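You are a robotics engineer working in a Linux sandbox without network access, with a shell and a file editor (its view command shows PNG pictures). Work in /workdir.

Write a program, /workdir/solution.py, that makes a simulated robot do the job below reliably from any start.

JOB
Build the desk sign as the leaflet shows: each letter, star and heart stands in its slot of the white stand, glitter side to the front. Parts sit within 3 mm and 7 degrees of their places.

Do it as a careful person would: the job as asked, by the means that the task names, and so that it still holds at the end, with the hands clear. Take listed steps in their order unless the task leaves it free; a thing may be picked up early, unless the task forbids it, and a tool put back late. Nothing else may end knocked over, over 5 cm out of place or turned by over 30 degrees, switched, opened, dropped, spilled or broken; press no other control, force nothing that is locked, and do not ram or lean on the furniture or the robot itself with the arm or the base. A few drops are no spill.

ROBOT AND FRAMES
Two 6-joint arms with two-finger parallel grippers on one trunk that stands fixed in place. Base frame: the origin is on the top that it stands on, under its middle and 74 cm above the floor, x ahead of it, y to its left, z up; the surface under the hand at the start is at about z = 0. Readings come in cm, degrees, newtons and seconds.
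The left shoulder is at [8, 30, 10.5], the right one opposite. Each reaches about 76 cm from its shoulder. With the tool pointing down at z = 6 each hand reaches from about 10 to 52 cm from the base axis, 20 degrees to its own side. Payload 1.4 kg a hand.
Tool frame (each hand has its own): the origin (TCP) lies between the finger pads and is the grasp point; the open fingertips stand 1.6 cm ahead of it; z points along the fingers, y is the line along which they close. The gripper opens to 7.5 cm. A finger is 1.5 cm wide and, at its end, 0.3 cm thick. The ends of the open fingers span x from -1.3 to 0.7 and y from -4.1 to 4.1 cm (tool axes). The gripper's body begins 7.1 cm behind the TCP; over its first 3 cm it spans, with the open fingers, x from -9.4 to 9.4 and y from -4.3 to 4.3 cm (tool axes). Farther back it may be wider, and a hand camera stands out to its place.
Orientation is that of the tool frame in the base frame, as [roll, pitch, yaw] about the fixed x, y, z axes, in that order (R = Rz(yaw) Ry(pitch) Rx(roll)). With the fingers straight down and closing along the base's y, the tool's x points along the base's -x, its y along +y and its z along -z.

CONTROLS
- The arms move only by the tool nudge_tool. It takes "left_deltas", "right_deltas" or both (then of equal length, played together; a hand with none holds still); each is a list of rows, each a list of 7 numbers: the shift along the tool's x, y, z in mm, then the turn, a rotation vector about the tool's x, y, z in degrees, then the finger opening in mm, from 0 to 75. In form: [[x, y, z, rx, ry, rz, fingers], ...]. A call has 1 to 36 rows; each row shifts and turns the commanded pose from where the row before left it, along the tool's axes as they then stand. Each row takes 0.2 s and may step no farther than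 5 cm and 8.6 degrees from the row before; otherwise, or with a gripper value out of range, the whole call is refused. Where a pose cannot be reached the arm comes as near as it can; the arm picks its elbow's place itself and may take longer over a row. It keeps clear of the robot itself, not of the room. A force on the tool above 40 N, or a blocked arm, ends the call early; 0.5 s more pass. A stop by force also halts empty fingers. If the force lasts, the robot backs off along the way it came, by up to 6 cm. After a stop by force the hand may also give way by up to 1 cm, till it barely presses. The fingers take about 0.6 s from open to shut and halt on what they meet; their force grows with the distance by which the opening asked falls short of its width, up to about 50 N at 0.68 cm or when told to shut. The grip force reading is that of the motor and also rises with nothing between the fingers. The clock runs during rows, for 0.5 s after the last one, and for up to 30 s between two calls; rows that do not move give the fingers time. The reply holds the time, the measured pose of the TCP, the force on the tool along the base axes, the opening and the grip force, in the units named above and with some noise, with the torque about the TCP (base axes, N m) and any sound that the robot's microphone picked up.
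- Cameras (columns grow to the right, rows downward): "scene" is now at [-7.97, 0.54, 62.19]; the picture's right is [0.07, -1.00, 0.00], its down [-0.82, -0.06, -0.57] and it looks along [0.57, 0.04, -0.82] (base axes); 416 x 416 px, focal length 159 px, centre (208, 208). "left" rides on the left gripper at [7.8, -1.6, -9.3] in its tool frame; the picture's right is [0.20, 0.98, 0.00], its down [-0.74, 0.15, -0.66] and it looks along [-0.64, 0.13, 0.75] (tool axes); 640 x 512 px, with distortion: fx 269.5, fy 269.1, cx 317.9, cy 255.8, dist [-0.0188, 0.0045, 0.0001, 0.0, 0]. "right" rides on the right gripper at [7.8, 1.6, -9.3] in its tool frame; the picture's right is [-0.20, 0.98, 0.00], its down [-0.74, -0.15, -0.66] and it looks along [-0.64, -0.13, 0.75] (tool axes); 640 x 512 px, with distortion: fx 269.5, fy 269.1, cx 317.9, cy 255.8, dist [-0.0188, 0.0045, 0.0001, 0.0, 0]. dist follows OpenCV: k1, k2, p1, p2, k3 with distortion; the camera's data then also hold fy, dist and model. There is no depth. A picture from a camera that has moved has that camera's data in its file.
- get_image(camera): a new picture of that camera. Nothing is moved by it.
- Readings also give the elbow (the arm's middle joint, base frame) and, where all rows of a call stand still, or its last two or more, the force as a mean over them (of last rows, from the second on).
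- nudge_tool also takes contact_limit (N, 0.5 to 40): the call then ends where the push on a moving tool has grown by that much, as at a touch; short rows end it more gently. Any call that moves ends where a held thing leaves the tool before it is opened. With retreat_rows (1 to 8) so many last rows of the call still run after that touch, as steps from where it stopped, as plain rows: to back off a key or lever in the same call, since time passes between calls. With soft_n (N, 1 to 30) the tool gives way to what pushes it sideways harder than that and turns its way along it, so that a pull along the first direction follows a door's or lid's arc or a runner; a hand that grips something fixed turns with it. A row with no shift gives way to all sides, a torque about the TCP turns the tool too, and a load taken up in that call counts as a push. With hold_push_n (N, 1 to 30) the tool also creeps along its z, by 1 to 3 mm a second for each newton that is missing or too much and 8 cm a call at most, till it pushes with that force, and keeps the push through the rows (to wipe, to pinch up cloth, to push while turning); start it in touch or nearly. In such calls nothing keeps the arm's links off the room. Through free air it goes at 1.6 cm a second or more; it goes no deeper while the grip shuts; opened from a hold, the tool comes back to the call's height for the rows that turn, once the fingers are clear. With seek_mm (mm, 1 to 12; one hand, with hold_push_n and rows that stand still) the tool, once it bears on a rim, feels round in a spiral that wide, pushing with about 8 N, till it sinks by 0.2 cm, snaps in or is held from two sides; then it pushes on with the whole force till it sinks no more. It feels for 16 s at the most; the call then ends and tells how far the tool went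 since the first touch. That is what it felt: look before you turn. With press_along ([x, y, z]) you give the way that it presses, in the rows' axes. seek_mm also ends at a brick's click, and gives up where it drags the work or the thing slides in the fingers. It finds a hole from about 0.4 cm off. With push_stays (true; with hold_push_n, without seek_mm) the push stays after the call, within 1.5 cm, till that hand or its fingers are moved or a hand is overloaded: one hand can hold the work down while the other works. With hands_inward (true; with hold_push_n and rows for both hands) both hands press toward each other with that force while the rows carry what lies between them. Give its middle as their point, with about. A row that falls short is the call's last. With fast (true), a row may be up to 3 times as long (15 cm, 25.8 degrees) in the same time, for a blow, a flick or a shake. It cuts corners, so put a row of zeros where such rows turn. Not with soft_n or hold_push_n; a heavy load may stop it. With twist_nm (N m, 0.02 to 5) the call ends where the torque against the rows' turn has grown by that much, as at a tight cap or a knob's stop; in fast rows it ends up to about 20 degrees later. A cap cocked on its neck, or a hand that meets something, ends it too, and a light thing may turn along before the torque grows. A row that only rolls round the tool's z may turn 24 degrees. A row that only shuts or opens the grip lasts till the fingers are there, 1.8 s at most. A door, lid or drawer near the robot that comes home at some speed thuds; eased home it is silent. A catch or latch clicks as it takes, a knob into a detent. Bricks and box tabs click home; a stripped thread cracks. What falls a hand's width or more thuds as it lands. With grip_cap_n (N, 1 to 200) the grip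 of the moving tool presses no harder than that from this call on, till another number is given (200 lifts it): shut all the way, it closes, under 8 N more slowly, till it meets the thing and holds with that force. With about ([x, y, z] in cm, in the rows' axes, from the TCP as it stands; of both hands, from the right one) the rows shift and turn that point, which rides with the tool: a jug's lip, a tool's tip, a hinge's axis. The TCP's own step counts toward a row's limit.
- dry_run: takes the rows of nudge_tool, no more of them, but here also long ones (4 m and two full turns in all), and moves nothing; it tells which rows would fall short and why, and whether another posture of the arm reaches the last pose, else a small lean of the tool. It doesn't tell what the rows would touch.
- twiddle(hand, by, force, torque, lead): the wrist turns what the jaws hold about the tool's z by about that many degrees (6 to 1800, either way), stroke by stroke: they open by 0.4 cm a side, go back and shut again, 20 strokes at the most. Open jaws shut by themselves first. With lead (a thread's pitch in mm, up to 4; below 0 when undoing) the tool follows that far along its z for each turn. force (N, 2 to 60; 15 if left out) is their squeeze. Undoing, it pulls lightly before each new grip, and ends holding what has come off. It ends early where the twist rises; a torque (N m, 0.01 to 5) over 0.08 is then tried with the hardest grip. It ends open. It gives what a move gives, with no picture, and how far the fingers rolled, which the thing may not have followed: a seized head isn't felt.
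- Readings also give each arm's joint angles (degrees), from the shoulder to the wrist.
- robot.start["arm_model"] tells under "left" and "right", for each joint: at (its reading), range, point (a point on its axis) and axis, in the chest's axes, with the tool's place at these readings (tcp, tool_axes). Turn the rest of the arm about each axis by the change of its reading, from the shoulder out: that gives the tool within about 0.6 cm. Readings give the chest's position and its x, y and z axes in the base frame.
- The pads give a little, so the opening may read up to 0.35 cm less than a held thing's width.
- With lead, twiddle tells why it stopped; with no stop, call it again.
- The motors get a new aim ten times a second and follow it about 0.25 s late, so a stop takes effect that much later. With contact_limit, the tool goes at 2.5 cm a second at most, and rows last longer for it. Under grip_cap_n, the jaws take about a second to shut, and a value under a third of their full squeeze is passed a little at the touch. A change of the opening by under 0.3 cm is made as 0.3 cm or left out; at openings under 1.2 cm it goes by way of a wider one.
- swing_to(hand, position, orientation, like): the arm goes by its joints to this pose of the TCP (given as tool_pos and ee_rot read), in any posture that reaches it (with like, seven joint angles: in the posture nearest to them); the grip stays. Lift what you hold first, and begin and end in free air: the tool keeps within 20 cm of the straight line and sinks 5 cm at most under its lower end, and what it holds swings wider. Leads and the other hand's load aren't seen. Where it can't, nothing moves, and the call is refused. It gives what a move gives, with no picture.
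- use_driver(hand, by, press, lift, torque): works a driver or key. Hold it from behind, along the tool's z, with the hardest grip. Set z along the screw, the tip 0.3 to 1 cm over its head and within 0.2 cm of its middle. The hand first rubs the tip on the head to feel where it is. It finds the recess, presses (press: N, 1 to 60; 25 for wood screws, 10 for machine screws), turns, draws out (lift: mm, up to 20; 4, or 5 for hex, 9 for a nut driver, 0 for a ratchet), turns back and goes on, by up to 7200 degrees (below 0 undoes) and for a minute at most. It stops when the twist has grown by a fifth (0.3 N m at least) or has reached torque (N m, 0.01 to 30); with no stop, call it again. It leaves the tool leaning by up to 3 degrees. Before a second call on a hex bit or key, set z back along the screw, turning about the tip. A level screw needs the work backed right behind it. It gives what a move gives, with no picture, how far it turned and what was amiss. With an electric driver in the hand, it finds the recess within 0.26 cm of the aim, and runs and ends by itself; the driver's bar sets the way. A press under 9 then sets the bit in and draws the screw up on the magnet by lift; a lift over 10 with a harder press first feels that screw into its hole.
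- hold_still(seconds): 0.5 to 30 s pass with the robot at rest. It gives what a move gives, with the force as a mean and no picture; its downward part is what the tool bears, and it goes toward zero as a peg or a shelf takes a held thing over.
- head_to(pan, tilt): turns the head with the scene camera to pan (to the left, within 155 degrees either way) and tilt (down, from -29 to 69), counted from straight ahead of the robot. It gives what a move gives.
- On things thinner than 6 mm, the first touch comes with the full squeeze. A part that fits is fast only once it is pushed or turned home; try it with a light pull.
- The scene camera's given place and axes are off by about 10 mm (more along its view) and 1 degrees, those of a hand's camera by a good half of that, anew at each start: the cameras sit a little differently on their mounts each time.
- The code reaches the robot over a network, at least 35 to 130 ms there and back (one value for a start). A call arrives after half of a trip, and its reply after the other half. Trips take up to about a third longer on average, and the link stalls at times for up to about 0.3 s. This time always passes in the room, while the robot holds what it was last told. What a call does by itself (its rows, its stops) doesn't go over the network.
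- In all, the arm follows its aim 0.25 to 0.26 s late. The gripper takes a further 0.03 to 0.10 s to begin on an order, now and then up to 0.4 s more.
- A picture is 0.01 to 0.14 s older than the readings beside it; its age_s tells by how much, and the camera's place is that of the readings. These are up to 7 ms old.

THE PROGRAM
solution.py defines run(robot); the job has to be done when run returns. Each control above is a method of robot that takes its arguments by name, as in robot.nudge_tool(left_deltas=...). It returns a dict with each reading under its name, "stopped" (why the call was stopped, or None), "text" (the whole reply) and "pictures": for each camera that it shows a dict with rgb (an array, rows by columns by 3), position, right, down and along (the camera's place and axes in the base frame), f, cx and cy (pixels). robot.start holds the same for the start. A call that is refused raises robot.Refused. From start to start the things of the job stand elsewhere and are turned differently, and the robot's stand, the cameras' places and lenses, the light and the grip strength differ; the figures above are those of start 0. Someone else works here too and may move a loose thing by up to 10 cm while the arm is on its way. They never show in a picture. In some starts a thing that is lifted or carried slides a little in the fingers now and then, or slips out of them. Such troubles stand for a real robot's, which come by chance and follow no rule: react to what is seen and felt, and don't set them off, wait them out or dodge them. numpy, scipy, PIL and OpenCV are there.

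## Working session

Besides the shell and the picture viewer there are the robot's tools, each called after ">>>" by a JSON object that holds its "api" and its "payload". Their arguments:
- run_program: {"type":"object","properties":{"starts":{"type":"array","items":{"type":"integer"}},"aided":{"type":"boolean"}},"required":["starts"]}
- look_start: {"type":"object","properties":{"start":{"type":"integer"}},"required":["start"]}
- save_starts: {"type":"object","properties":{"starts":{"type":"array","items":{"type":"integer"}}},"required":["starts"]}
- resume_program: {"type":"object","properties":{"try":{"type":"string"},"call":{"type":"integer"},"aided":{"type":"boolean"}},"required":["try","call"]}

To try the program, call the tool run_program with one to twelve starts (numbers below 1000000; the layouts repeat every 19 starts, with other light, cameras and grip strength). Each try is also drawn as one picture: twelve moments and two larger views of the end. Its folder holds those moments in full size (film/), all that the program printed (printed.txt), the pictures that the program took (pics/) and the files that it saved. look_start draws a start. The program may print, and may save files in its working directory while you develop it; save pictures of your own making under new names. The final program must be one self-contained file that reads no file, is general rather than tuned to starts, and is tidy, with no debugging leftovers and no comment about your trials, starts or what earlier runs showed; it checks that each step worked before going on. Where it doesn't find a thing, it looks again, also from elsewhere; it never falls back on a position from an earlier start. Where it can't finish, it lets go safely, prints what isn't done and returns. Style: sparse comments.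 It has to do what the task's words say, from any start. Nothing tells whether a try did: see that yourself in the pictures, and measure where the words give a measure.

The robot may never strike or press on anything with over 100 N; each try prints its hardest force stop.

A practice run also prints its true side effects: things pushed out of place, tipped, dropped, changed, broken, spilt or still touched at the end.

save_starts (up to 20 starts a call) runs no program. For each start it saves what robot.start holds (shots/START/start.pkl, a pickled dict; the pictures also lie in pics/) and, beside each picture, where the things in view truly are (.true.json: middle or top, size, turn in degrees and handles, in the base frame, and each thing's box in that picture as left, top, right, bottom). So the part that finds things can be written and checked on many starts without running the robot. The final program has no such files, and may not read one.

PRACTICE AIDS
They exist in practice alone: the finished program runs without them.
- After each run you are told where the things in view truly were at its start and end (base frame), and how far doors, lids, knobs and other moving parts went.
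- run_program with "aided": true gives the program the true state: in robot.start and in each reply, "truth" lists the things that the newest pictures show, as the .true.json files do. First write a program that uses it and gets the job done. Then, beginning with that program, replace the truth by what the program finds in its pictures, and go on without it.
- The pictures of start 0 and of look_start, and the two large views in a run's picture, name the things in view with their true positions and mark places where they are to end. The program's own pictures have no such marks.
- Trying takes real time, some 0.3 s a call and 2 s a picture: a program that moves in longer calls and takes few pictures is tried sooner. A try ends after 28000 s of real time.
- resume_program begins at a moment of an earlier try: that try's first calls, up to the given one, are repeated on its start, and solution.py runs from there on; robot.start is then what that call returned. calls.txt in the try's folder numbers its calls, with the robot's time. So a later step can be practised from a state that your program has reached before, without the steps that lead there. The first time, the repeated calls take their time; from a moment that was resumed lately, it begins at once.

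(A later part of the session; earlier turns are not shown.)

```bash
cd /workdir; ls; wc -l src/*.py dev/*.py; cat mk.sh; cat src/a_base.py src/b_shapes.py
```

```text
all_scene.png
dev
mk.sh
pics
runs
shots
solution.py
src
start0
tab.py
z.png
z2.png
z3.png
   154 src/a_base.py
   207 src/b_shapes.py
   230 src/c_vision.py
   206 src/d_filter.py
   118 src/e_hand.py
   229 src/f_world.py
   196 src/g_plan.py
   280 src/h_job.py
    15 dev/an2.py
    10 dev/col.py
    14 dev/colstat.py
     9 dev/d1.py
    27 dev/e1.py
    19 dev/e2.py
    22 dev/e3.py
    16 dev/e4.py
    27 dev/e5.py
    35 dev/err.py
    33 dev/err2.py
    30 dev/err3.py
    11 dev/f3.py
     7 dev/f4.py
     9 dev/f5.py
    22 dev/f6.py
    22 dev/fing.py
    65 dev/fing2.py
    44 dev/fitstand.py
    13 dev/grid.py
    95 dev/hook.py
    14 dev/jumps.py
    23 dev/lens.py
    30 dev/lib.py
    68 dev/mock.py
     1 dev/only.py
    51 dev/reach.py
    38 dev/rect.py
    22 dev/res.py
     9 dev/retake.py
     7 dev/retake2.py
    38 dev/rv.py
    23 dev/stat1.py
    10 dev/t1.py
    13 dev/t2.py
    14 dev/t3.py
    15 dev/t4.py
    10 dev/top.py
    34 dev/track.py
    31 dev/track2.py
    24 dev/vis0.py
    25 dev/x1.py
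    24 dev/x2.py
    31 dev/x3.py
    76 dev/xlib.py
  2796 total
#!/bin/bash
cd /workdir; if [ "$1" = final ]; then cat src/[a-y]_*.py > solution.py; else cat src/[a-y]_*.py dev/hook.py $1 > solution.py; fi; python -m py_compile solution.py; rm -rf __pycache__
"""Builds the desk sign: moves each letter, star and heart from its holder into its slot.

Lengths are in cm and angles in radians, unless a name or a call says otherwise.
"""
import collections
import contextlib
import functools
import itertools

import cv2
import numpy as np
from scipy.optimize import linear_sum_assignment
from scipy.spatial.transform import Rotation

DEG = np.pi / 180
HANDS = ("left", "right")


# ---------------------------------------------------------------- poses

def turn(v):
    return cv2.Rodrigues(np.array(v, float))[0]


def turn_of(R):
    return Rotation.from_matrix(R[:3, :3]).as_rotvec()


def pose(p=(0, 0, 0), R=None):
    T = np.eye(4)
    T[:3, 3] = p
    if R is not None:
        T[:3, :3] = R
    return T


def step(v):
    return pose(v[:3], turn(v[3:6]))


def step_of(T):
    return np.r_[T[:3, 3], turn_of(T)]


def planar(x, y, z, yaw):
    return pose((x, y, z), turn((0, 0, yaw)))


def yaw_of(T):
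    return np.arctan2(T[1, 0], T[0, 0])


def inv(T):
    return pose(-T[:3, :3].T @ T[:3, 3], T[:3, :3].T)


def adjoint(T):
    A = np.zeros((6, 6))
    A[:3, :3] = A[3:, 3:] = T[:3, :3]
    A[:3, 3:] = np.cross(T[:3, 3], T[:3, :3].T).T
    return A


def apply(T, P):
    return np.asarray(P) @ T[:3, :3].T + T[:3, 3]


def unit(v):
    v = np.asarray(v, float)
    return v / (np.linalg.norm(v, axis=-1, keepdims=True) + 1e-12)


def frame(x, y, z, p):
    U, _, V = np.linalg.svd(np.array([x, y, z], float).T)
    return pose(p, U @ V)


def moved_spheres(T, S):
    return np.c_[apply(T, S[:, :3]), S[:, 3]]


def lifted(T, dz):
    return pose((0, 0, dz)) @ T


DOWN = np.diag([-1.0, 1, -1])


def tool_at(p, yaw=0.0, lean=0.0):
    """Fingers down; the camera looks toward yaw, and lean swings the fingertips that way."""
    return pose(p, turn((0, 0, yaw)) @ DOWN @ turn((0, -lean, 0)))


class Kinematics:
    """Joints: base yaw, shoulder, elbow, wrist pitch, wrist yaw, roll."""

    def __init__(self, start, hand):
        model = start["arm_model"][hand]
        point = np.array(model["point"]) + start["chest position"]
        axis = unit(model["axis"])
        tool = frame(*model["tool_axes"], np.add(model["tcp"], start["chest position"]))
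        self.base = np.r_[point[0, :2], point[1, 2]]
        self.offset = np.linalg.norm((point[1] - point[0])[:2])
        upper, fore = point[3] - point[1], point[4] - point[3]
        self.upper, self.fore = np.linalg.norm(upper), np.linalg.norm(fore)
        self.crank = model["at"][3] * DEG - np.arctan2(np.cross(upper, fore) @ axis[3], upper @ fore)
        wrist = point[6] + axis[6] * ((point[5] - point[6]) @ axis[6])
        self.link = np.linalg.norm(wrist - point[4])
        self.tip = -apply(inv(tool), wrist)
        span = np.array(model["range"])[[0, 1, 3, 4, 5, 6]]
        span[0] = np.abs(span[0]).min() * np.array([-1, 1])
        span[4] -= 90
        self.span = span * DEG

    def chain(self, q):
        """The tool's pose, and a point and the axis of each joint."""
        R = turn((0, 0, q[0]))
        across = R[:, 1]
        pitch = np.cumsum(q[1:4])
        out = [R @ (np.sin(a), 0, np.cos(a)) for a in (pitch[0], pitch[1] - self.crank, pitch[2])]
        shoulder = self.base + R[:, 0] * self.offset
        elbow = shoulder + self.upper * out[0]
        knuckle = elbow + self.fore * out[1]
        wrist = knuckle + self.link * out[2]
        bent = R @ turn((0, pitch[2], 0)) @ turn((q[4], 0, 0))
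        R = bent @ turn((0, 0, q[5]))
        return (pose(wrist + R @ self.tip, R), np.array([self.base, shoulder, elbow, knuckle, wrist, wrist]),
                np.array([(0, 0, 1), across, across, across, bent[:, 0], bent[:, 2]]))

    def forward(self, q):
        return self.chain(q)[0]

    def solve(self, T):
        """Joint angles for a tool pose, and how far they stay from their limits (below 0: out of reach)."""
        w = apply(T, -self.tip) - self.base
        yaw = np.arctan2(w[1], w[0])
        R = turn((0, 0, -yaw)) @ T[:3, :3]
        pitch = np.arctan2(R[0, 2], R[2, 2]) % (2 * np.pi)
        r = np.hypot(w[0], w[1]) - self.offset - self.link * np.sin(pitch)
        h = w[2] - self.link * np.cos(pitch)
        c = (r * r + h * h - self.upper ** 2 - self.fore ** 2) / (2 * self.upper * self.fore)
        bend = np.arccos(np.clip(c, -1, 1))
        shoulder = np.arctan2(r, h) - np.arctan2(self.fore * np.sin(bend), self.upper + self.fore * np.cos(bend))
        elbow = bend + self.crank
        q = np.array([yaw, shoulder, elbow, pitch - shoulder - elbow,
                      -np.arcsin(np.clip(R[1, 2], -1, 1)), np.arctan2(R[1, 0], R[1, 1])])
        spare = min((q - self.span[:, 0]).min(), (self.span[:, 1] - q).min(), (bend - 20 * DEG) / 2,
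                    (np.hypot(w[0], w[1]) - 6) / 20)
        return q, spare - max(0.0, c - 1)

    def reaches(self, q):
        """Whether the robot, given the tool's pose, would take this posture."""
        same, spare = self.solve(self.forward(q))
        return spare > 0 and np.allclose(same, q, atol=0.01)


# ---------------------------------------------------------------- shapes

# The parts are dark but glossy: seen at a slant their faces show SHEEN, nearly edge-on GLARE.
WALL, TABLE, MAT, WOOD, WOOD_SIDE, STONE, STONE_SIDE, GLARE, SHEEN, SLOT, SIDE, BACK, GOLD, RED, BLUE = range(15)
COLOURS = np.array([(190, 190, 190), (195, 168, 125), (112, 172, 170), (200, 172, 135), (125, 112, 82),
                    (178, 175, 178), (122, 128, 128), (165, 160, 150), (85, 85, 80), (62, 60, 60), (54, 52, 52),
                    (28, 23, 17), (52, 36, 10), (42, 9, 9), (24, 28, 56)], np.float32)
UPRIGHT = pose(R=turn((90 * DEG, 0, 0)))


def area(loop):
    return np.sum(loop[:, 0] * np.roll(loop[:, 1], -1) - loop[:, 1] * np.roll(loop[:, 0], -1)) / 2


def box(x0, x1, y0, y1):
    return np.array([(x0, y0), (x1, y0), (x1, y1), (x0, y1)], float)


def arc(x, y, rx, ry, start, end, n):
    a = np.linspace(start, end, n) * DEG
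    return np.c_[x + rx * np.cos(a), y + ry * np.sin(a)]


class Solid:
    """Flat faces to draw, and points along the edges to look for in pictures."""

    def __init__(self, glossy=False):
        self.faces, self.glossy = [], glossy
        self.edges = np.zeros((0, 5, 3))  # point, direction, normals of both faces, (outline only, 0, 0)

    def add_edge(self, a, b, n1, n2, gap, outline=False, trim=0.08):
        length = np.linalg.norm(b - a)
        n = max(1, round(length / gap))
        trim = min(trim, length / 4)
        along = trim + (np.arange(n) + 0.5) / n * (length - 2 * trim)
        d = (b - a) / length
        self.edges = np.concatenate([self.edges, [(a + t * d, d, n1, n2, (outline, 0, 0)) for t in along]])

    def add_prism(self, loops, lo, hi, T, caps, side, gap, top=None):
        up = T[:3, 2]
        rims = {lo: [], hi: []}
        for k, loop in enumerate(loops):
            loop = np.array(loop, float)
            if (area(loop) > 0) != (k == 0):
                loop = loop[::-1]
            low, high = (apply(T, np.c_[loop, np.full(len(loop), z)]) for z in (lo, hi))
            rims[lo].append(low)
            rims[hi].append(high)
            normals = unit(np.cross(np.roll(low, -1, 0) - low, up))
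            for i, n in enumerate(normals):
                j = (i + 1) % len(loop)
                self.faces.append(([np.array([low[i], low[j], high[j], high[i]])], n,
                                   top if top and n[2] > 0.9 else side))
                if gap:
                    self.add_edge(low[i], low[j], n, -up, gap)
                    self.add_edge(high[i], high[j], n, up, gap)
                    if np.cross(n, normals[j]) @ up > 0:
                        self.add_edge(low[j], high[j], n, normals[j], gap, outline=top is None)
        self.faces += [(rims[lo], -up, caps[0]), (rims[hi], up, caps[1])]
        return self

    def add_patch(self, loop, z, label, gap):
        rim, up = np.c_[loop, np.full(len(loop), z)], np.array([0, 0, 1.0])
        self.faces.append(([rim + 0.02 * up], up, label))
        for a, b in zip(rim, np.roll(rim, -1, 0)) if gap else ():
            self.add_edge(a, b, up, up, gap, trim=0.15)
        return self


BOARD_TOP, BOARD_SIZE = 0.8, (82.0, 34.0)
STAND_SIZE, STEP_TOP = (32.0, 9.8, 6.2), 2.2
SLOT_SIZE, SLOT_DEPTH = (2.35, 1.34), 1.2
STAND_SLOTS = ([((i - 2.5) * 5.2, 2.42, STAND_SIZE[2]) for i in range(6)]
               + [((i - 1.5) * 5.2, -2.72, STEP_TOP) for i in range(4)])
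HOLDER_SIZE = (19.0, 13.0, 1.7)
HOLDER_SLOTS = [(x, 4.5, HOLDER_SIZE[2]) for x in (-6.8, 0, 6.8)] + [(x, -4.5, HOLDER_SIZE[2]) for x in (-3.6, 3.6)]
THICKNESS = 1.2


def mirrored(half):
    half = np.array(half, float)
    return np.vstack([half, half[half[:, 0] > 0][::-1] * (-1, 1)])


# Parts are seen from the front, with the origin under the middle of the tab.
BAR = 1.6
FOOT = [(1.1, 0), (1.1, SLOT_DEPTH), (1.8, SLOT_DEPTH), (1.8, BAR)]
OUTLINES = {
    "star": [mirrored([(1.29, BAR), (1.02, 3.17), (2.12, 4.19), (0.6, 4.32), (0, 5.75)]),
             mirrored([(1.05, BAR), (0, 2.42)])],
    "heart": [mirrored([(0.53, BAR), (1.09, 2.16), (1.59, 2.76), (1.93, 3.39), (2.05, 4.07), (1.9, 4.74),
                        (1.58, 5.14), (1.08, 5.3), (0.53, 5.14), (0.22, 4.9), (0, 4.47)])],
    "A": [mirrored([(2.2, BAR), (0.44, 5.52)]), mirrored([(0.55, 3.2), (0, 4.53)]),
          mirrored([(1.22, BAR), (0.92, 2.45)])],
    "E": [[(1.33, BAR), (1.33, 2.42), (-0.46, 2.42), (-0.46, 3.24), (1.12, 3.24), (1.12, 3.98), (-0.46, 3.98),
           (-0.46, 4.77), (1.33, 4.77), (1.33, 5.52), (-1.35, 5.52), (-1.35, BAR)]],
    "O": [arc(0, 3.68, 2.11, 2.13, -70, 250, 19), arc(0, 3.7, 1.22, 1.26, 0, 337.5, 16)],
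    "S": [[(0.95, BAR), (1.45, 2.05), (1.72, 2.64), (1.6, 3.2), (1.19, 3.64), (0.5, 3.97), (-0.19, 4.14),
           (-0.56, 4.32), (-0.65, 4.57), (-0.38, 4.8), (0.19, 4.87), (0.62, 4.76), (0.88, 4.45), (1.62, 4.76),
           (1.38, 5.2), (0.88, 5.51), (0.19, 5.65), (-0.5, 5.6), (-1.12, 5.26), (-1.44, 4.76), (-1.44, 4.2),
           (-1.12, 3.76), (-0.56, 3.47), (0.12, 3.3), (0.62, 3.1), (0.9, 2.76), (0.62, 2.47), (0.06, 2.37),
           (-0.5, 2.45), (-0.85, 2.7), (-0.94, 2.95), (-1.69, 2.89), (-1.62, 2.32), (-1.25, 1.89), (-0.88, BAR)]],
    "T": [mirrored([(0.44, BAR), (0.44, 4.72), (1.65, 4.72), (1.65, 5.5)])],
    "U": [mirrored([(0.8, BAR), (1.3, 2.1), (1.57, 2.85), (1.57, 5.5), (0.78, 5.5), (0.78, 3.0), (0.55, 2.58),
                    (0, 2.41)])],
    "V": [mirrored([(0.5, BAR), (1.92, 5.52), (1.03, 5.52), (0, 2.8)])],
}


def slot_rim(x, y):
    return box(-1, 1, -1, 1) * SLOT_SIZE / 2 + (x, y)


def make_board():
    w, d = np.array(BOARD_SIZE) / 2
    solid = Solid().add_patch(box(-w - 25, w + 25, -d - 30, d + 8), -BOARD_TOP, TABLE, None)
    solid.add_prism([box(-w, w, -d, d)], -BOARD_TOP, 0, pose(), (MAT, MAT), WOOD_SIDE, 1.5)
    solid.edges = solid.edges[np.abs(solid.edges[:, 0, 2]) < 0.01]
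    return solid


def make_stand():
    w, d, h = STAND_SIZE[0] / 2, STAND_SIZE[1] / 2, STAND_SIZE[2]
    profile = [(-d, 0), (d, 0), (d, h), (0, h), (0, STEP_TOP), (-d, STEP_TOP)]
    solid = Solid().add_prism([profile], -w, w, frame((0, 1, 0), (0, 0, 1), (1, 0, 0), (0, 0, 0)),
                              (STONE_SIDE, STONE_SIDE), STONE_SIDE, 0.7, top=STONE)
    solid.edges = solid.edges[solid.edges[:, 0, 2] > 0.01]
    for x, y, z in STAND_SLOTS:
        solid.add_patch(slot_rim(x, y), z, SLOT, 0.3)
    return solid


def make_holder(r=0.6):
    w, d = HOLDER_SIZE[0] / 2 - r, HOLDER_SIZE[1] / 2 - r
    corners = [(w, d), (-w, d), (-w, -d), (w, -d)]
    rim = np.vstack([arc(x, y, r, r, 90 * i, 90 * i + 90, 4) for i, (x, y) in enumerate(corners)])
    solid = Solid().add_prism([rim], 0, HOLDER_SIZE[2], pose(), (WOOD, WOOD), WOOD_SIDE, 0.5)
    for x, y, z in HOLDER_SLOTS:
        solid.add_patch(slot_rim(x, y), z, SLOT, 0.3)
    return solid


def make_part(name):
    outline, *holes = OUTLINES[name.split()[-1]]
    colour = {"red star": RED, "heart": RED, "blue star": BLUE}.get(name, GOLD)
    loops = [np.vstack([mirrored(FOOT[::-1])[::-1], outline]), *holes]
    return Solid(glossy=True).add_prism(loops, -THICKNESS / 2, THICKNESS / 2, UPRIGHT, (BACK, colour), SIDE, 0.25)


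class Gripper:
    """The shape of a hand in its tool frame. The two hands are mirror images."""

    TIP = [(0.78, 0.27, 1.68), (0.71, 0.01, 1.65), (-0.49, -0.02, 1.55), (-3.62, 0.12, -2.13)]
    NEAR = [(0.76, 2.55, -6.01), (0.82, 2.51, -5.32), (0.78, 0.76, -1.09)]
    FAR = [(0.69, 2.44, -6.79), (0.82, 2.3, -4.79), (0.82, 0.73, -1.11)]
    PLATE = [(0.8, -3.01, -6.27), (0.89, -1.8, -6.3)]

    def __init__(self, hand):
        self.side = 1 if hand == "right" else -1

    def finger(self, points, width, sign):
        return (np.array(points, float) + (0, width / 2, 0)) * (1, sign * self.side, 1)

    def outline(self, width):
        """Edges of the wide-open fingers as the hand's own camera sees them."""
        P, D = [], []
        for sign, line in ((1, self.NEAR + self.TIP[:2]), (1, self.TIP[2:]), (-1, self.FAR + self.TIP), (-1, self.PLATE)):
            line = self.finger(line, width, sign)
            for a, b in zip(line, line[1:]):
                n = int(np.clip(np.linalg.norm(b - a) / 0.25, 2, 14))
                for t in np.linspace(0.15, 0.85, n) if n > 2 else (0.4, 0.6):
                    P.append(a + t * (b - a))
                    D.append(unit(b - a) * sign * self.side)
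        return np.array(P), np.array(D), np.tile([1.0, 0, 0], (len(P), 1))

    def pieces(self, width):
        """Convex pieces that hold the whole hand."""
        def slab(*levels):
            return [(x, y, z) for z, back, thick in levels for x in (0.8, back) for y in (0, thick)]
        finger = [slab((1.7, -0.55, 0.3), (-1, -2.7, 0.8)), slab((-1, -2.7, 0.8), (-4.7, -6, 2.45)),
                  slab((-4.7, -6, 2.45), (-6.2, -9.4, 2.6), (-7.3, -9.4, 2.6))]
        plate = [(x, y, z) for x in (0.8, -2) for y in (0, -3.7) for z in (-6.1, -7.4)]
        body = [(x, y, z) for x in (0.7, -9.4) for y in (-4.3, 4.3) for z in (-7, -10)]
        motor = [(x - 4.4, y, z) for x, y in arc(0, 0, 3.2, 3.2, 0, 315, 8) for z in (-10, -20)]
        return ([self.finger(p, width, s) for p in finger for s in (1, -1)]
                + [self.finger(plate, width, -1), np.array(body), np.array(motor)])

    def boom(self):
        return corners((5, 1.6 * self.side, -11), (5, 2.8, 4))

    @functools.cache
    def spheres(self, width):
        """Spheres (x, y, z, radius) that cover the hand; those of the fingers are mere points."""
        depth, back, thick = (-1.7, 1, 4.7, 6.2, 7.3), (-0.55, -2.7, -6, -9.4, -9.4), (0.3, 0.8, 2.45, 2.6, 2.6)
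        S = [(x, y, -8.5, 1.5) for x in np.linspace(-8.2, -0.4, 5) for y in np.linspace(-3.1, 3.1, 4)]
        S += [(-4.4, 0, z, 3.5) for z in (-12, -15, -18)] + [(7.8, 1.6 * self.side, -9.3, 2), (4, self.side, -11, 2)]
        for d in np.linspace(depth[0], depth[-1], 12):
            edge, t = np.interp(d, depth, back), np.interp(d, depth, thick)
            S += [(x, s * (width / 2 + y), -d, 0) for x in np.linspace(edge, 0.8, int((0.8 - edge) / 1.2) + 2)
                  for y in (0, t) for s in (1, -1)]
        return np.array(S)


def corners(centre, half):
    return centre + np.array(list(itertools.product((-1, 1), repeat=3))) * half
```

```bash
cd /workdir; cat src/c_vision.py src/d_filter.py
```

```text
# ---------------------------------------------------------------- pictures

TONES = np.array([[0.3, 1.2, 0], [0.5, -1.2, 1.2], [0.2, 0, -1.2]], np.float32)  # brightness, two hues
GLARE_SLANT, SHEEN_SLANT = 0.19, 0.3


def contrasts():
    """The step in tones across an edge between two labels; zero where it can't be relied on."""
    tones = COLOURS @ TONES
    tones[SLOT:] = tones[SIDE]
    table = (tones[:, None] - tones[None]) / (15 + (tones[:, None, :1] + tones[None, :, :1]) / 2)
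    table[GLARE, :SLOT] = table[:SLOT, GLARE] = table[SHEEN] = table[:, SHEEN] = 0
    return table


CONTRAST = contrasts()


class View:
    """A picture, freed of distortion, with the pose of its camera."""

    def __init__(self, picture):
        rgb = np.asarray(picture["rgb"], np.float32)
        self.size = rgb.shape[1::-1]
        self.f = picture["f"]
        self.coarseness = 1 if "dist" in picture else np.repeat((15, 6), 3)
        self.centre = np.array([picture["cx"], picture["cy"]]) - 0.5
        if "dist" in picture:
            K = np.array([[self.f, 0, self.centre[0]], [0, picture["fy"], self.centre[1]], [0, 0, 1]])
            square = K.copy()
            square[1, 1] = self.f
            maps = cv2.initUndistortRectifyMap(K, np.array(picture["dist"], float), None, square, self.size, cv2.CV_32FC1)
            rgb = np.clip(cv2.remap(rgb, *maps, cv2.INTER_CUBIC, borderMode=cv2.BORDER_REPLICATE), 0, 255)
        self.rgb = rgb
        self.tones = rgb @ TONES
        self.read = frame(picture["right"], picture["down"], picture["along"], picture["position"])
        self.T = self.read
        self.hues = self.tones[..., 1:] / (15 + self.tones[..., :1])
        self.blocked = np.zeros(rgb.shape[:2], np.uint8)

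    def pixels(self, P):
        return P[..., :2] / np.maximum(P[..., 2:], 1e-3) * self.f + self.centre

    def inside(self, u, border=3):
        return ((u > border) & (u < np.array(self.size) - 1 - border)).all(-1)

    def free(self, u):
        return self.inside(u) & (pick(self.blocked, u) == 0)

    def draw(self, bodies):
        """Labels, inverse depths and body numbers of (solid, pose in the camera) pairs."""
        w, h = self.size
        labels, owner = np.zeros((h, w), np.uint8), np.full((h, w), -1, np.int8)
        nearness = np.zeros((h, w), np.float32)
        xs, ys = (((np.arange(n) - c) / self.f).astype(np.float32) for n, c in zip(self.size, self.centre))
        for number, (solid, T) in enumerate(bodies):
            for loops, normal, label in solid.faces:
                n = T[:3, :3] @ normal
                offset = n @ apply(T, loops[0][0])
                if offset > -1e-3:
                    continue
                if solid.glossy:
                    slant = -offset / np.linalg.norm(apply(T, loops[0][0]))
                    label = GLARE if slant < GLARE_SLANT else SHEEN if slant < SHEEN_SLANT else label
                rims = [self.pixels(P) for P in (ahead(apply(T, loop)) for loop in loops) if len(P)]
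                if not rims:
                    continue
                x0, y0 = np.maximum(np.floor(rims[0].min(0)), 0).astype(int)
                x1, y1 = np.minimum(np.ceil(rims[0].max(0)) + 1, self.size).astype(int)
                if x0 >= x1 or y0 >= y1:
                    continue
                mask = np.zeros((y1 - y0, x1 - x0), np.uint8)
                cv2.fillPoly(mask, [np.round((u - (x0, y0)) * 16).astype(np.int32) for u in rims], 1, shift=4)
                a, b, c = (n / offset).astype(np.float32)
                near = np.minimum(a * xs[None, x0:x1] + (b * ys[y0:y1, None] + c),
                                  np.float32(1 / max(apply(T, loops[0])[:, 2].min(), 0.5)))
                won = (mask > 0) & (near > nearness[y0:y1, x0:x1])
                for target, value in ((nearness, near), (labels, label), (owner, number)):
                    np.copyto(target[y0:y1, x0:x1], value, where=won)
        return labels, nearness, owner

    def normals(self, P, D):
        t = unit(self.pixels(P + 0.01 * D) - self.pixels(P))
        return np.stack([-t[..., 1], t[..., 0]], -1)

    def edges(self, bodies, border=3):
        """For each body, its edge points that should show: point, direction and expected contrast."""
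        labels, nearness, _ = self.draw(bodies)
        farthest = 1 / np.maximum(cv2.erode(nearness, np.ones((3, 3), np.uint8)), 1e-4)
        found = []
        for solid, T in bodies:
            E = solid.edges
            P, D = apply(T, E[:, 0]), E[:, 1] @ T[:3, :3].T
            less, more = np.sort([-np.sum(E[:, k] @ T[:3, :3].T * unit(P), 1) for k in (2, 3)], 0)
            shows = (more > SHEEN_SLANT) & (less < GLARE_SLANT) if solid.glossy else (more > 0) & (less * E[:, 4, 0] <= 0)
            u, n = self.pixels(P), self.normals(P, D)
            sides = [pick(labels, u + s * n) for s in (1.6, -1.6, 2.8, -2.8)]
            contrast, wider = CONTRAST[sides[0], sides[1]], CONTRAST[sides[2], sides[3]]
            size = np.linalg.norm(contrast, axis=1)
            keep = (shows & (P[:, 2] > 1) & self.inside(u, border) & (P[:, 2] < pick(farthest, u) + 0.15)
                    & (size > 0.3) & (np.linalg.norm(wider - contrast, axis=1) < 0.4 * size) & (pick(self.blocked, u) == 0))
            found.append((E[keep, 0], E[keep, 1], contrast[keep]))
        return found

    def match(self, P, D, contrast, reach):
        """Looks across each edge point for the expected contrast: where it lies, and how clear it is."""
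        u, n = self.pixels(P), self.normals(P, D)
        s = np.arange(-2 * reach - 3, 2 * reach + 4) / 2
        line = u[:, None] + s[:, None] * n[:, None]
        along = n[:, None, ::-1] * (1, -1)
        tones = sum(sample(self.tones, line + k * along) for k in (-1, 0, 1)) / 3
        change = (tones[:, 4:] - tones[:, :-4]) / (15 + tones[:, :, 0].mean(1))[:, None, None]
        size = np.linalg.norm(contrast, axis=1)
        gain = np.einsum("nsk,nk->ns", change, unit(contrast))
        s = s[2:-2]
        peak = (gain[:, 1:-1] >= gain[:, 2:]) & (gain[:, 1:-1] > gain[:, :-2]) & self.free(line[:, 3:-3])
        peak &= gain[:, 1:-1] > 0.55 * np.linalg.norm(change[:, 1:-1], axis=2)
        merit = np.minimum(gain[:, 1:-1] / size[:, None], 0.8) * peak
        best = (merit * np.exp(-0.5 * (s[1:-1] / reach) ** 2)).argmax(1)
        rows = np.arange(len(u))
        a, b, c = (gain[rows, best + k] for k in range(3))
        shift = s[best + 1] + np.clip(0.25 * (a - c) / np.minimum(a - 2 * b + c, -1e-6), -0.25, 0.25)
        clear = np.clip((merit[rows, best] - 0.12) / 0.3, 0, 1) * np.minimum(size / 0.7, 1)
        return u + shift[:, None] * n, n, clear * self.free(u)

    def agreement(self, edges, poses, width):
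        """How well the picture's contrast, taken that wide, bears out the edges at each of many poses."""
        P, D, contrast = edges
        P, D = np.einsum("hij,nj->hni", poses[:, :3, :3], P) + poses[:, None, :3, 3], np.einsum("hij,nj->hni", poses[:, :3, :3], D)
        u, n = self.pixels(P), self.normals(P, D)
        soft = cv2.GaussianBlur(self.tones, (0, 0), width / 2.5)
        a, b = sample(soft, u + width * n), sample(soft, u - width * n)
        gain = np.sum((a - b) / (15 + (a[..., :1] + b[..., :1]) / 2) * contrast, -1) / np.sum(contrast ** 2, -1)
        seen = self.free(u + width * n) & self.free(u - width * n)
        return np.where(seen, np.clip(gain, -0.4, 0.8), 0.25).mean(1)


def ahead(P, near=0.5):
    """The piece of a polygon that lies before the camera."""
    if P[:, 2].min() > near:
        return P
    kept = []
    for a, b in zip(P, np.roll(P, -1, 0)):
        if a[2] > near:
            kept.append(a)
        if (a[2] > near) != (b[2] > near):
            kept.append(a + (b - a) * (near - a[2]) / (b[2] - a[2]))
    return np.array(kept)


def pick(image, u):
    x, y = (np.clip(u[..., k] + 0.5, 0, image.shape[1 - k] - 1).astype(int) for k in (0, 1))
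    return image[y, x]


def sample(image, u):
    u = np.clip(u, -10, 5000).astype(np.float32)
    return cv2.remap(image, u[..., 0], u[..., 1], cv2.INTER_LINEAR, borderMode=cv2.BORDER_REPLICATE)


def steps(v):
    T = np.tile(np.eye(4), (len(v), 1, 1))
    T[:, :3, :3], T[:, :3, 3] = Rotation.from_rotvec(v[:, 3:]).as_matrix(), v[:, :3]
    return T


def search(view, edges, T, spread, widths, count=900):
    """A wide search for a body's pose in the camera; spread is the covariance of a step in its own frame."""
    rng = np.random.default_rng(0)
    chosen = rng.permutation(len(edges[0]))[:260]
    edges = [e[chosen] for e in edges]
    stiffness = np.linalg.inv(spread + 1e-10 * np.eye(6))
    mean, cov = np.zeros(6), spread
    for width in widths:
        v = rng.multivariate_normal(mean, cov, count, method="eigh")
        v[0] = mean
        score = view.agreement(edges, T @ steps(v), width) - 0.003 * np.sum(v @ stiffness * v, 1)
        best = v[np.argsort(-score)[:count // 30]]
        mean, cov = best[:count // 90].mean(0), 1.5 * np.cov(best.T) + 0.002 * spread
    T = T @ step(mean)
    return T, view.agreement(edges, T[None], widths[-1])[0]


def block(view, pieces, margin):
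    """Marks the pixels that convex pieces, given in the camera's frame, may cover."""
    mask = np.zeros_like(view.blocked)
    for P in pieces:
        front, back = P[P[:, 2] > 0.5], P[P[:, 2] <= 0.5]
        cuts = [a + (b - a) * (a[2] - 0.5) / (a[2] - b[2]) for a in front for b in back]
        if len(front):
            u = view.pixels(np.vstack([front, *cuts]))
            cv2.fillConvexPoly(mask, cv2.convexHull(np.round(u).astype(np.int32)), 1)
    view.blocked |= cv2.dilate(mask, cv2.getStructuringElement(cv2.MORPH_ELLIPSE, (2 * margin + 1,) * 2))


def materials(view):
    """How much each pixel looks like the mat, the holders' wood and the stand's stone."""
    bright = (view.tones[..., 0] > 70) & (view.blocked == 0)
    mat = bright & (view.hues[..., 0] < min(-0.15, np.percentile(view.hues[bright, 0], 1) + 0.12))
    hues = view.hues - (np.median(view.hues[mat], 0) - (-0.32, 0.01) if mat.sum() > 200 else 0)
    distance = np.linalg.norm(hues[:, :, None] - np.float32([(-0.32, 0.01), (0.12, 0.19), (0, 0)]), axis=3)
    maps = ((distance == distance.min(2, keepdims=True)) & bright[..., None]).astype(np.float32)
    maps[view.blocked > 0] = 0.4
    return {MAT: maps[..., 0], WOOD: maps[..., 1], STONE: maps[..., 2]}


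GROUND = np.stack(np.meshgrid(np.arange(-10, 90, 0.75), np.arange(-80, 90, 0.75), indexing="ij"), -1)


def from_above(view, image, z):
    P = apply(inv(view.T), np.dstack([GROUND, np.full(GROUND.shape[:2], z)]))
    u = view.pixels(P)
    return np.where(view.inside(u) & (P[..., 2] > 1), sample(image, u), 0.4).astype(np.float32)


def best_rectangle(inside, around, size, allowed):
    """The place and turn at which a rectangle best covers one map and is framed by another."""
    reach = int(np.hypot(*size) / 1.5) + 5
    grid = np.stack(np.meshgrid(*[np.arange(-reach, reach + 1) * 0.75] * 2, indexing="ij"), -1)
    best = (-np.inf, None)
    for yaw in np.arange(-180, 0, 3) * DEG:
        out = (np.abs(grid @ turn((0, 0, yaw))[:2, :2]) - np.divide(size, 2)).max(2)
        core, ring = np.clip(0.5 - out, 0, 1), np.clip(1.5 - np.abs(out - 1.5), 0, 1)
        score = sum(cv2.filter2D(m, -1, np.float32(k / k.sum())) for m, k in ((inside, core), (around, ring)))
        at = np.unravel_index(np.where(allowed, score, -1).argmax(), score.shape)
        if score[at] > best[0]:
            best = score[at], planar(*GROUND[at], BOARD_TOP, yaw)
    return best[1]


# ---------------------------------------------------------------- uncertain poses

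def spread(shift, angle):
    """Standard deviations of a pose, from cm and degrees, each one number or three."""
    return np.r_[np.ones(3) * shift, np.ones(3) * angle * DEG]


class Link:
    """An uncertain pose on a parent link (None: the base frame)."""

    def __init__(self, model, parent, T, sigma):
        self.model, self.parent, self.T = model, parent, T
        self.index = model.add(self, sigma)

    def pose(self):
        return self.T if self.parent is None else self.parent.pose() @ self.T

    def moved(self, T, v):
        return T @ step(v)

    def twists(self):
        """The twist in the base frame that each of the model's unknowns gives this link."""
        J = np.zeros((6, len(self.model.cov))) if self.parent is None else self.parent.twists()
        J[:, self.index] += adjoint(self.pose())
        return J

    def sigma(self):
        return np.sqrt(np.diag(self.model.cov)[self.index])

    def doubt(self, sigma, about=(0, 0, 0)):
        A = adjoint(pose(about)) * sigma
        self.model.cov[self.index, self.index] += A @ A.T

    def place(self, parent, T, sigma):
        self.parent, self.T = parent, T
        self.model.cov[self.index] = self.model.cov[:, self.index] = 0
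        self.doubt(sigma)

    def hand_to(self, parent):
        A = np.eye(len(self.model.cov))
        self.T, A[self.index] = self.model.between(parent, self)
        self.parent, self.model.cov = parent, A @ self.model.cov @ A.T

    def expect(self, T, sigma):
        """Takes in that the pose on the parent is about T."""
        model, H = self.model, np.diag(sigma ** -2)
        term = np.eye(len(model.cov))[self.index], H, H @ step_of(inv(self.T) @ T)
        model.cov = model.solve(model.save(), np.zeros(len(model.cov)), [term])[1]


class Offsets(Link):
    def moved(self, T, v):
        return T + v


class Joints(Offsets):
    """An arm whose true angles differ from the read ones by a steady part and by play."""

    STEADY = np.array([1.5, 0.8, 1.0, 2.5, 2.5, 2.2]) * DEG
    PLAY = np.array([0.17, 0.08, 0.12, 0.2, 0.25, 0.2]) * DEG

    def __init__(self, model, kinematics, read):
        foot = Link(model, None, pose(kinematics.base), spread((1.3, 0.5, 0.5), (0.4, 0.8, 0)))
        super().__init__(model, foot, np.zeros(6), self.PLAY)
        self.steady = Offsets(model, None, np.zeros(6), self.STEADY)
        self.kinematics, self.read = kinematics, read

    def offsets(self):
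        return self.T + self.steady.T

    def mount(self):
        return self.parent.T @ pose(-self.kinematics.base)

    def pose(self):
        return self.mount() @ self.kinematics.forward(self.read + self.offsets())

    def twists(self):
        _, points, axes = self.kinematics.chain(self.read + self.offsets())
        J = self.parent.twists()
        J[:, self.index] = J[:, self.steady.index] = adjoint(self.mount()) @ np.vstack([np.cross(points, axes).T, axes.T])
        return J

    def fade(self, travel):
        keep = np.exp(-(travel + 0.1 * travel.max()) / (12 * DEG))
        self.T = self.T * keep
        self.model.cov[self.index] *= keep[:, None]
        self.model.cov[:, self.index] *= keep
        self.doubt(self.PLAY * np.sqrt(1 - keep ** 2))


class Model:
    """A Kalman filter over all links, fed with the edges of their solids in pictures."""

    PIXEL = 0.6
    FLOOR = spread(0.015, 0.08)

    def __init__(self):
        self.links, self.cov = [], np.zeros((0, 0))

    def add(self, link, sigma):
        self.links.append(link)
        self.cov = np.pad(self.cov, (0, 6))
        self.cov[-6:, -6:] = np.diag(sigma ** 2)
        return slice(len(self.cov) - 6, len(self.cov))

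    def save(self):
        return [link.T for link in self.links], self.cov.copy()

    def restore(self, saved, change=None):
        for link, T in zip(self.links, saved[0]):
            link.T = T if change is None else link.moved(T, change[link.index])
        self.cov = saved[1].copy()

    def between(self, camera, body):
        """A body's pose in the camera, and its steps in its own frame for each unknown."""
        T = body.pose()
        return inv(camera.pose()) @ T, adjoint(inv(T)) @ (body.twists() - camera.twists())

    def uncertainty(self, camera, body):
        J = self.between(camera, body)[1]
        return J @ self.cov @ J.T

    def solve(self, prior, change, terms, floor=FLOOR):
        """One Gauss-Newton step; each term is a body's Jacobian, information and pull, trusted down to floor."""
        A, b = np.zeros_like(prior[1]), np.zeros(len(change))
        for J, H, g in terms:
            ease = np.linalg.inv(np.eye(6) + H * floor ** 2)
            A += J.T @ ease @ H @ J
            b += J.T @ ease @ g
        cov = np.linalg.solve(np.eye(len(b)) + prior[1] @ A, prior[1])
        change = cov @ (b + A @ change)
        self.restore(prior, change)
        return change, (cov + cov.T) / 2

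    def lock(self, view, camera, groups):
        """Searches in turn for each rigid group of edges that may lie far off. Gives a first guess for fit."""
        prior = self.save()
        change, cov, found = np.zeros(len(self.cov)), self.cov, []
        for body, edges in groups.items():
            T, J = self.between(camera, body)
            rows = slopes(view, T, edges[0], view.normals(apply(T, edges[0]), edges[1] @ T[:3, :3].T))
            doubt = J @ cov @ J.T
            blur = np.sqrt(np.mean(np.sum(rows @ doubt * rows, 1)))
            if blur < 2.2:
                continue
            widths = [w for w in (20, 14, 10, 7, 5, 3.5, 2.5, 2) if w < 1.3 * blur]
            best, score = search(view, edges, T, 1.5 * doubt, widths)
            if score > 0.3:
                found.append((body, best, rows.T @ rows * 15 / len(rows)))
                for _ in range(3):
                    terms = []
                    for other, wanted, H in found:
                        T, J = self.between(camera, other)
                        terms.append((J, H, H @ step_of(inv(T) @ wanted)))
                    change, cov = self.solve(prior, change, terms)
        self.restore(prior)
        return change

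    def fit(self, view, camera, find_edges, change, reaches=(5, 3, 2)):
        """Takes in a picture. Gives for each body how many edge points were due and what share was found."""
        prior = self.save()
        self.restore(prior, change)
        for reach in reaches:
            edges = find_edges()
            matches = self.match(view, camera, edges, reach)
            for _ in range(3):
                terms = []
                for body, (u, n, clear) in matches.items():
                    T, J = self.between(camera, body)
                    miss = np.sum((u - view.pixels(apply(T, edges[body][0]))) * n, 1)
                    rows = slopes(view, T, edges[body][0], n)
                    weight = clear / (1 + (miss / (0.4 * reach)) ** 2) ** 2 / self.PIXEL ** 2
                    terms.append((J, rows.T @ (rows * weight[:, None]), rows.T @ (weight * miss)))
                change, cov = self.solve(prior, change, terms, self.FLOOR * view.coarseness)
        self.cov = cov
        return self.support(view, camera, edges)

    def match(self, view, camera, edges, reach):
        found, back = {}, inv(camera.pose())
        for body, (P, D, contrast) in edges.items():
            T = back @ body.pose()
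            found[body] = view.match(apply(T, P), D @ T[:3, :3].T, contrast, reach)
        return found

    def support(self, view, camera, edges):
        shares = {}
        for body, (u, n, clear) in self.match(view, camera, edges, 2).items():
            due = view.pixels(apply(inv(camera.pose()) @ body.pose(), edges[body][0]))
            weight = view.free(due) * np.minimum(np.linalg.norm(edges[body][2], axis=1), 1) ** 2
            hit = (np.abs(np.sum((u - due) * n, 1)) < 1.2) & (clear > 0.1)
            way = np.abs(edges[body][1]).argmax(1)
            ways = [w @ hit / w.sum() + 0.2 for w in (weight * (way == k) for k in range(3)) if w.sum() > 15]
            shares[body] = Support(weight.sum(), min([weight @ hit / max(weight.sum(), 1e-6), *ways]))
        return shares


Support = collections.namedtuple("Support", "due share")


def slopes(view, T, P, n):
    """How far a body's points move along image directions n for each step of its pose."""
    Q = apply(T, P)
    g = np.c_[n, -np.sum(n * Q[:, :2], 1) / Q[:, 2]] * view.f / Q[:, 2:] @ T[:3, :3]
    return np.c_[g, np.cross(P, g)]
```

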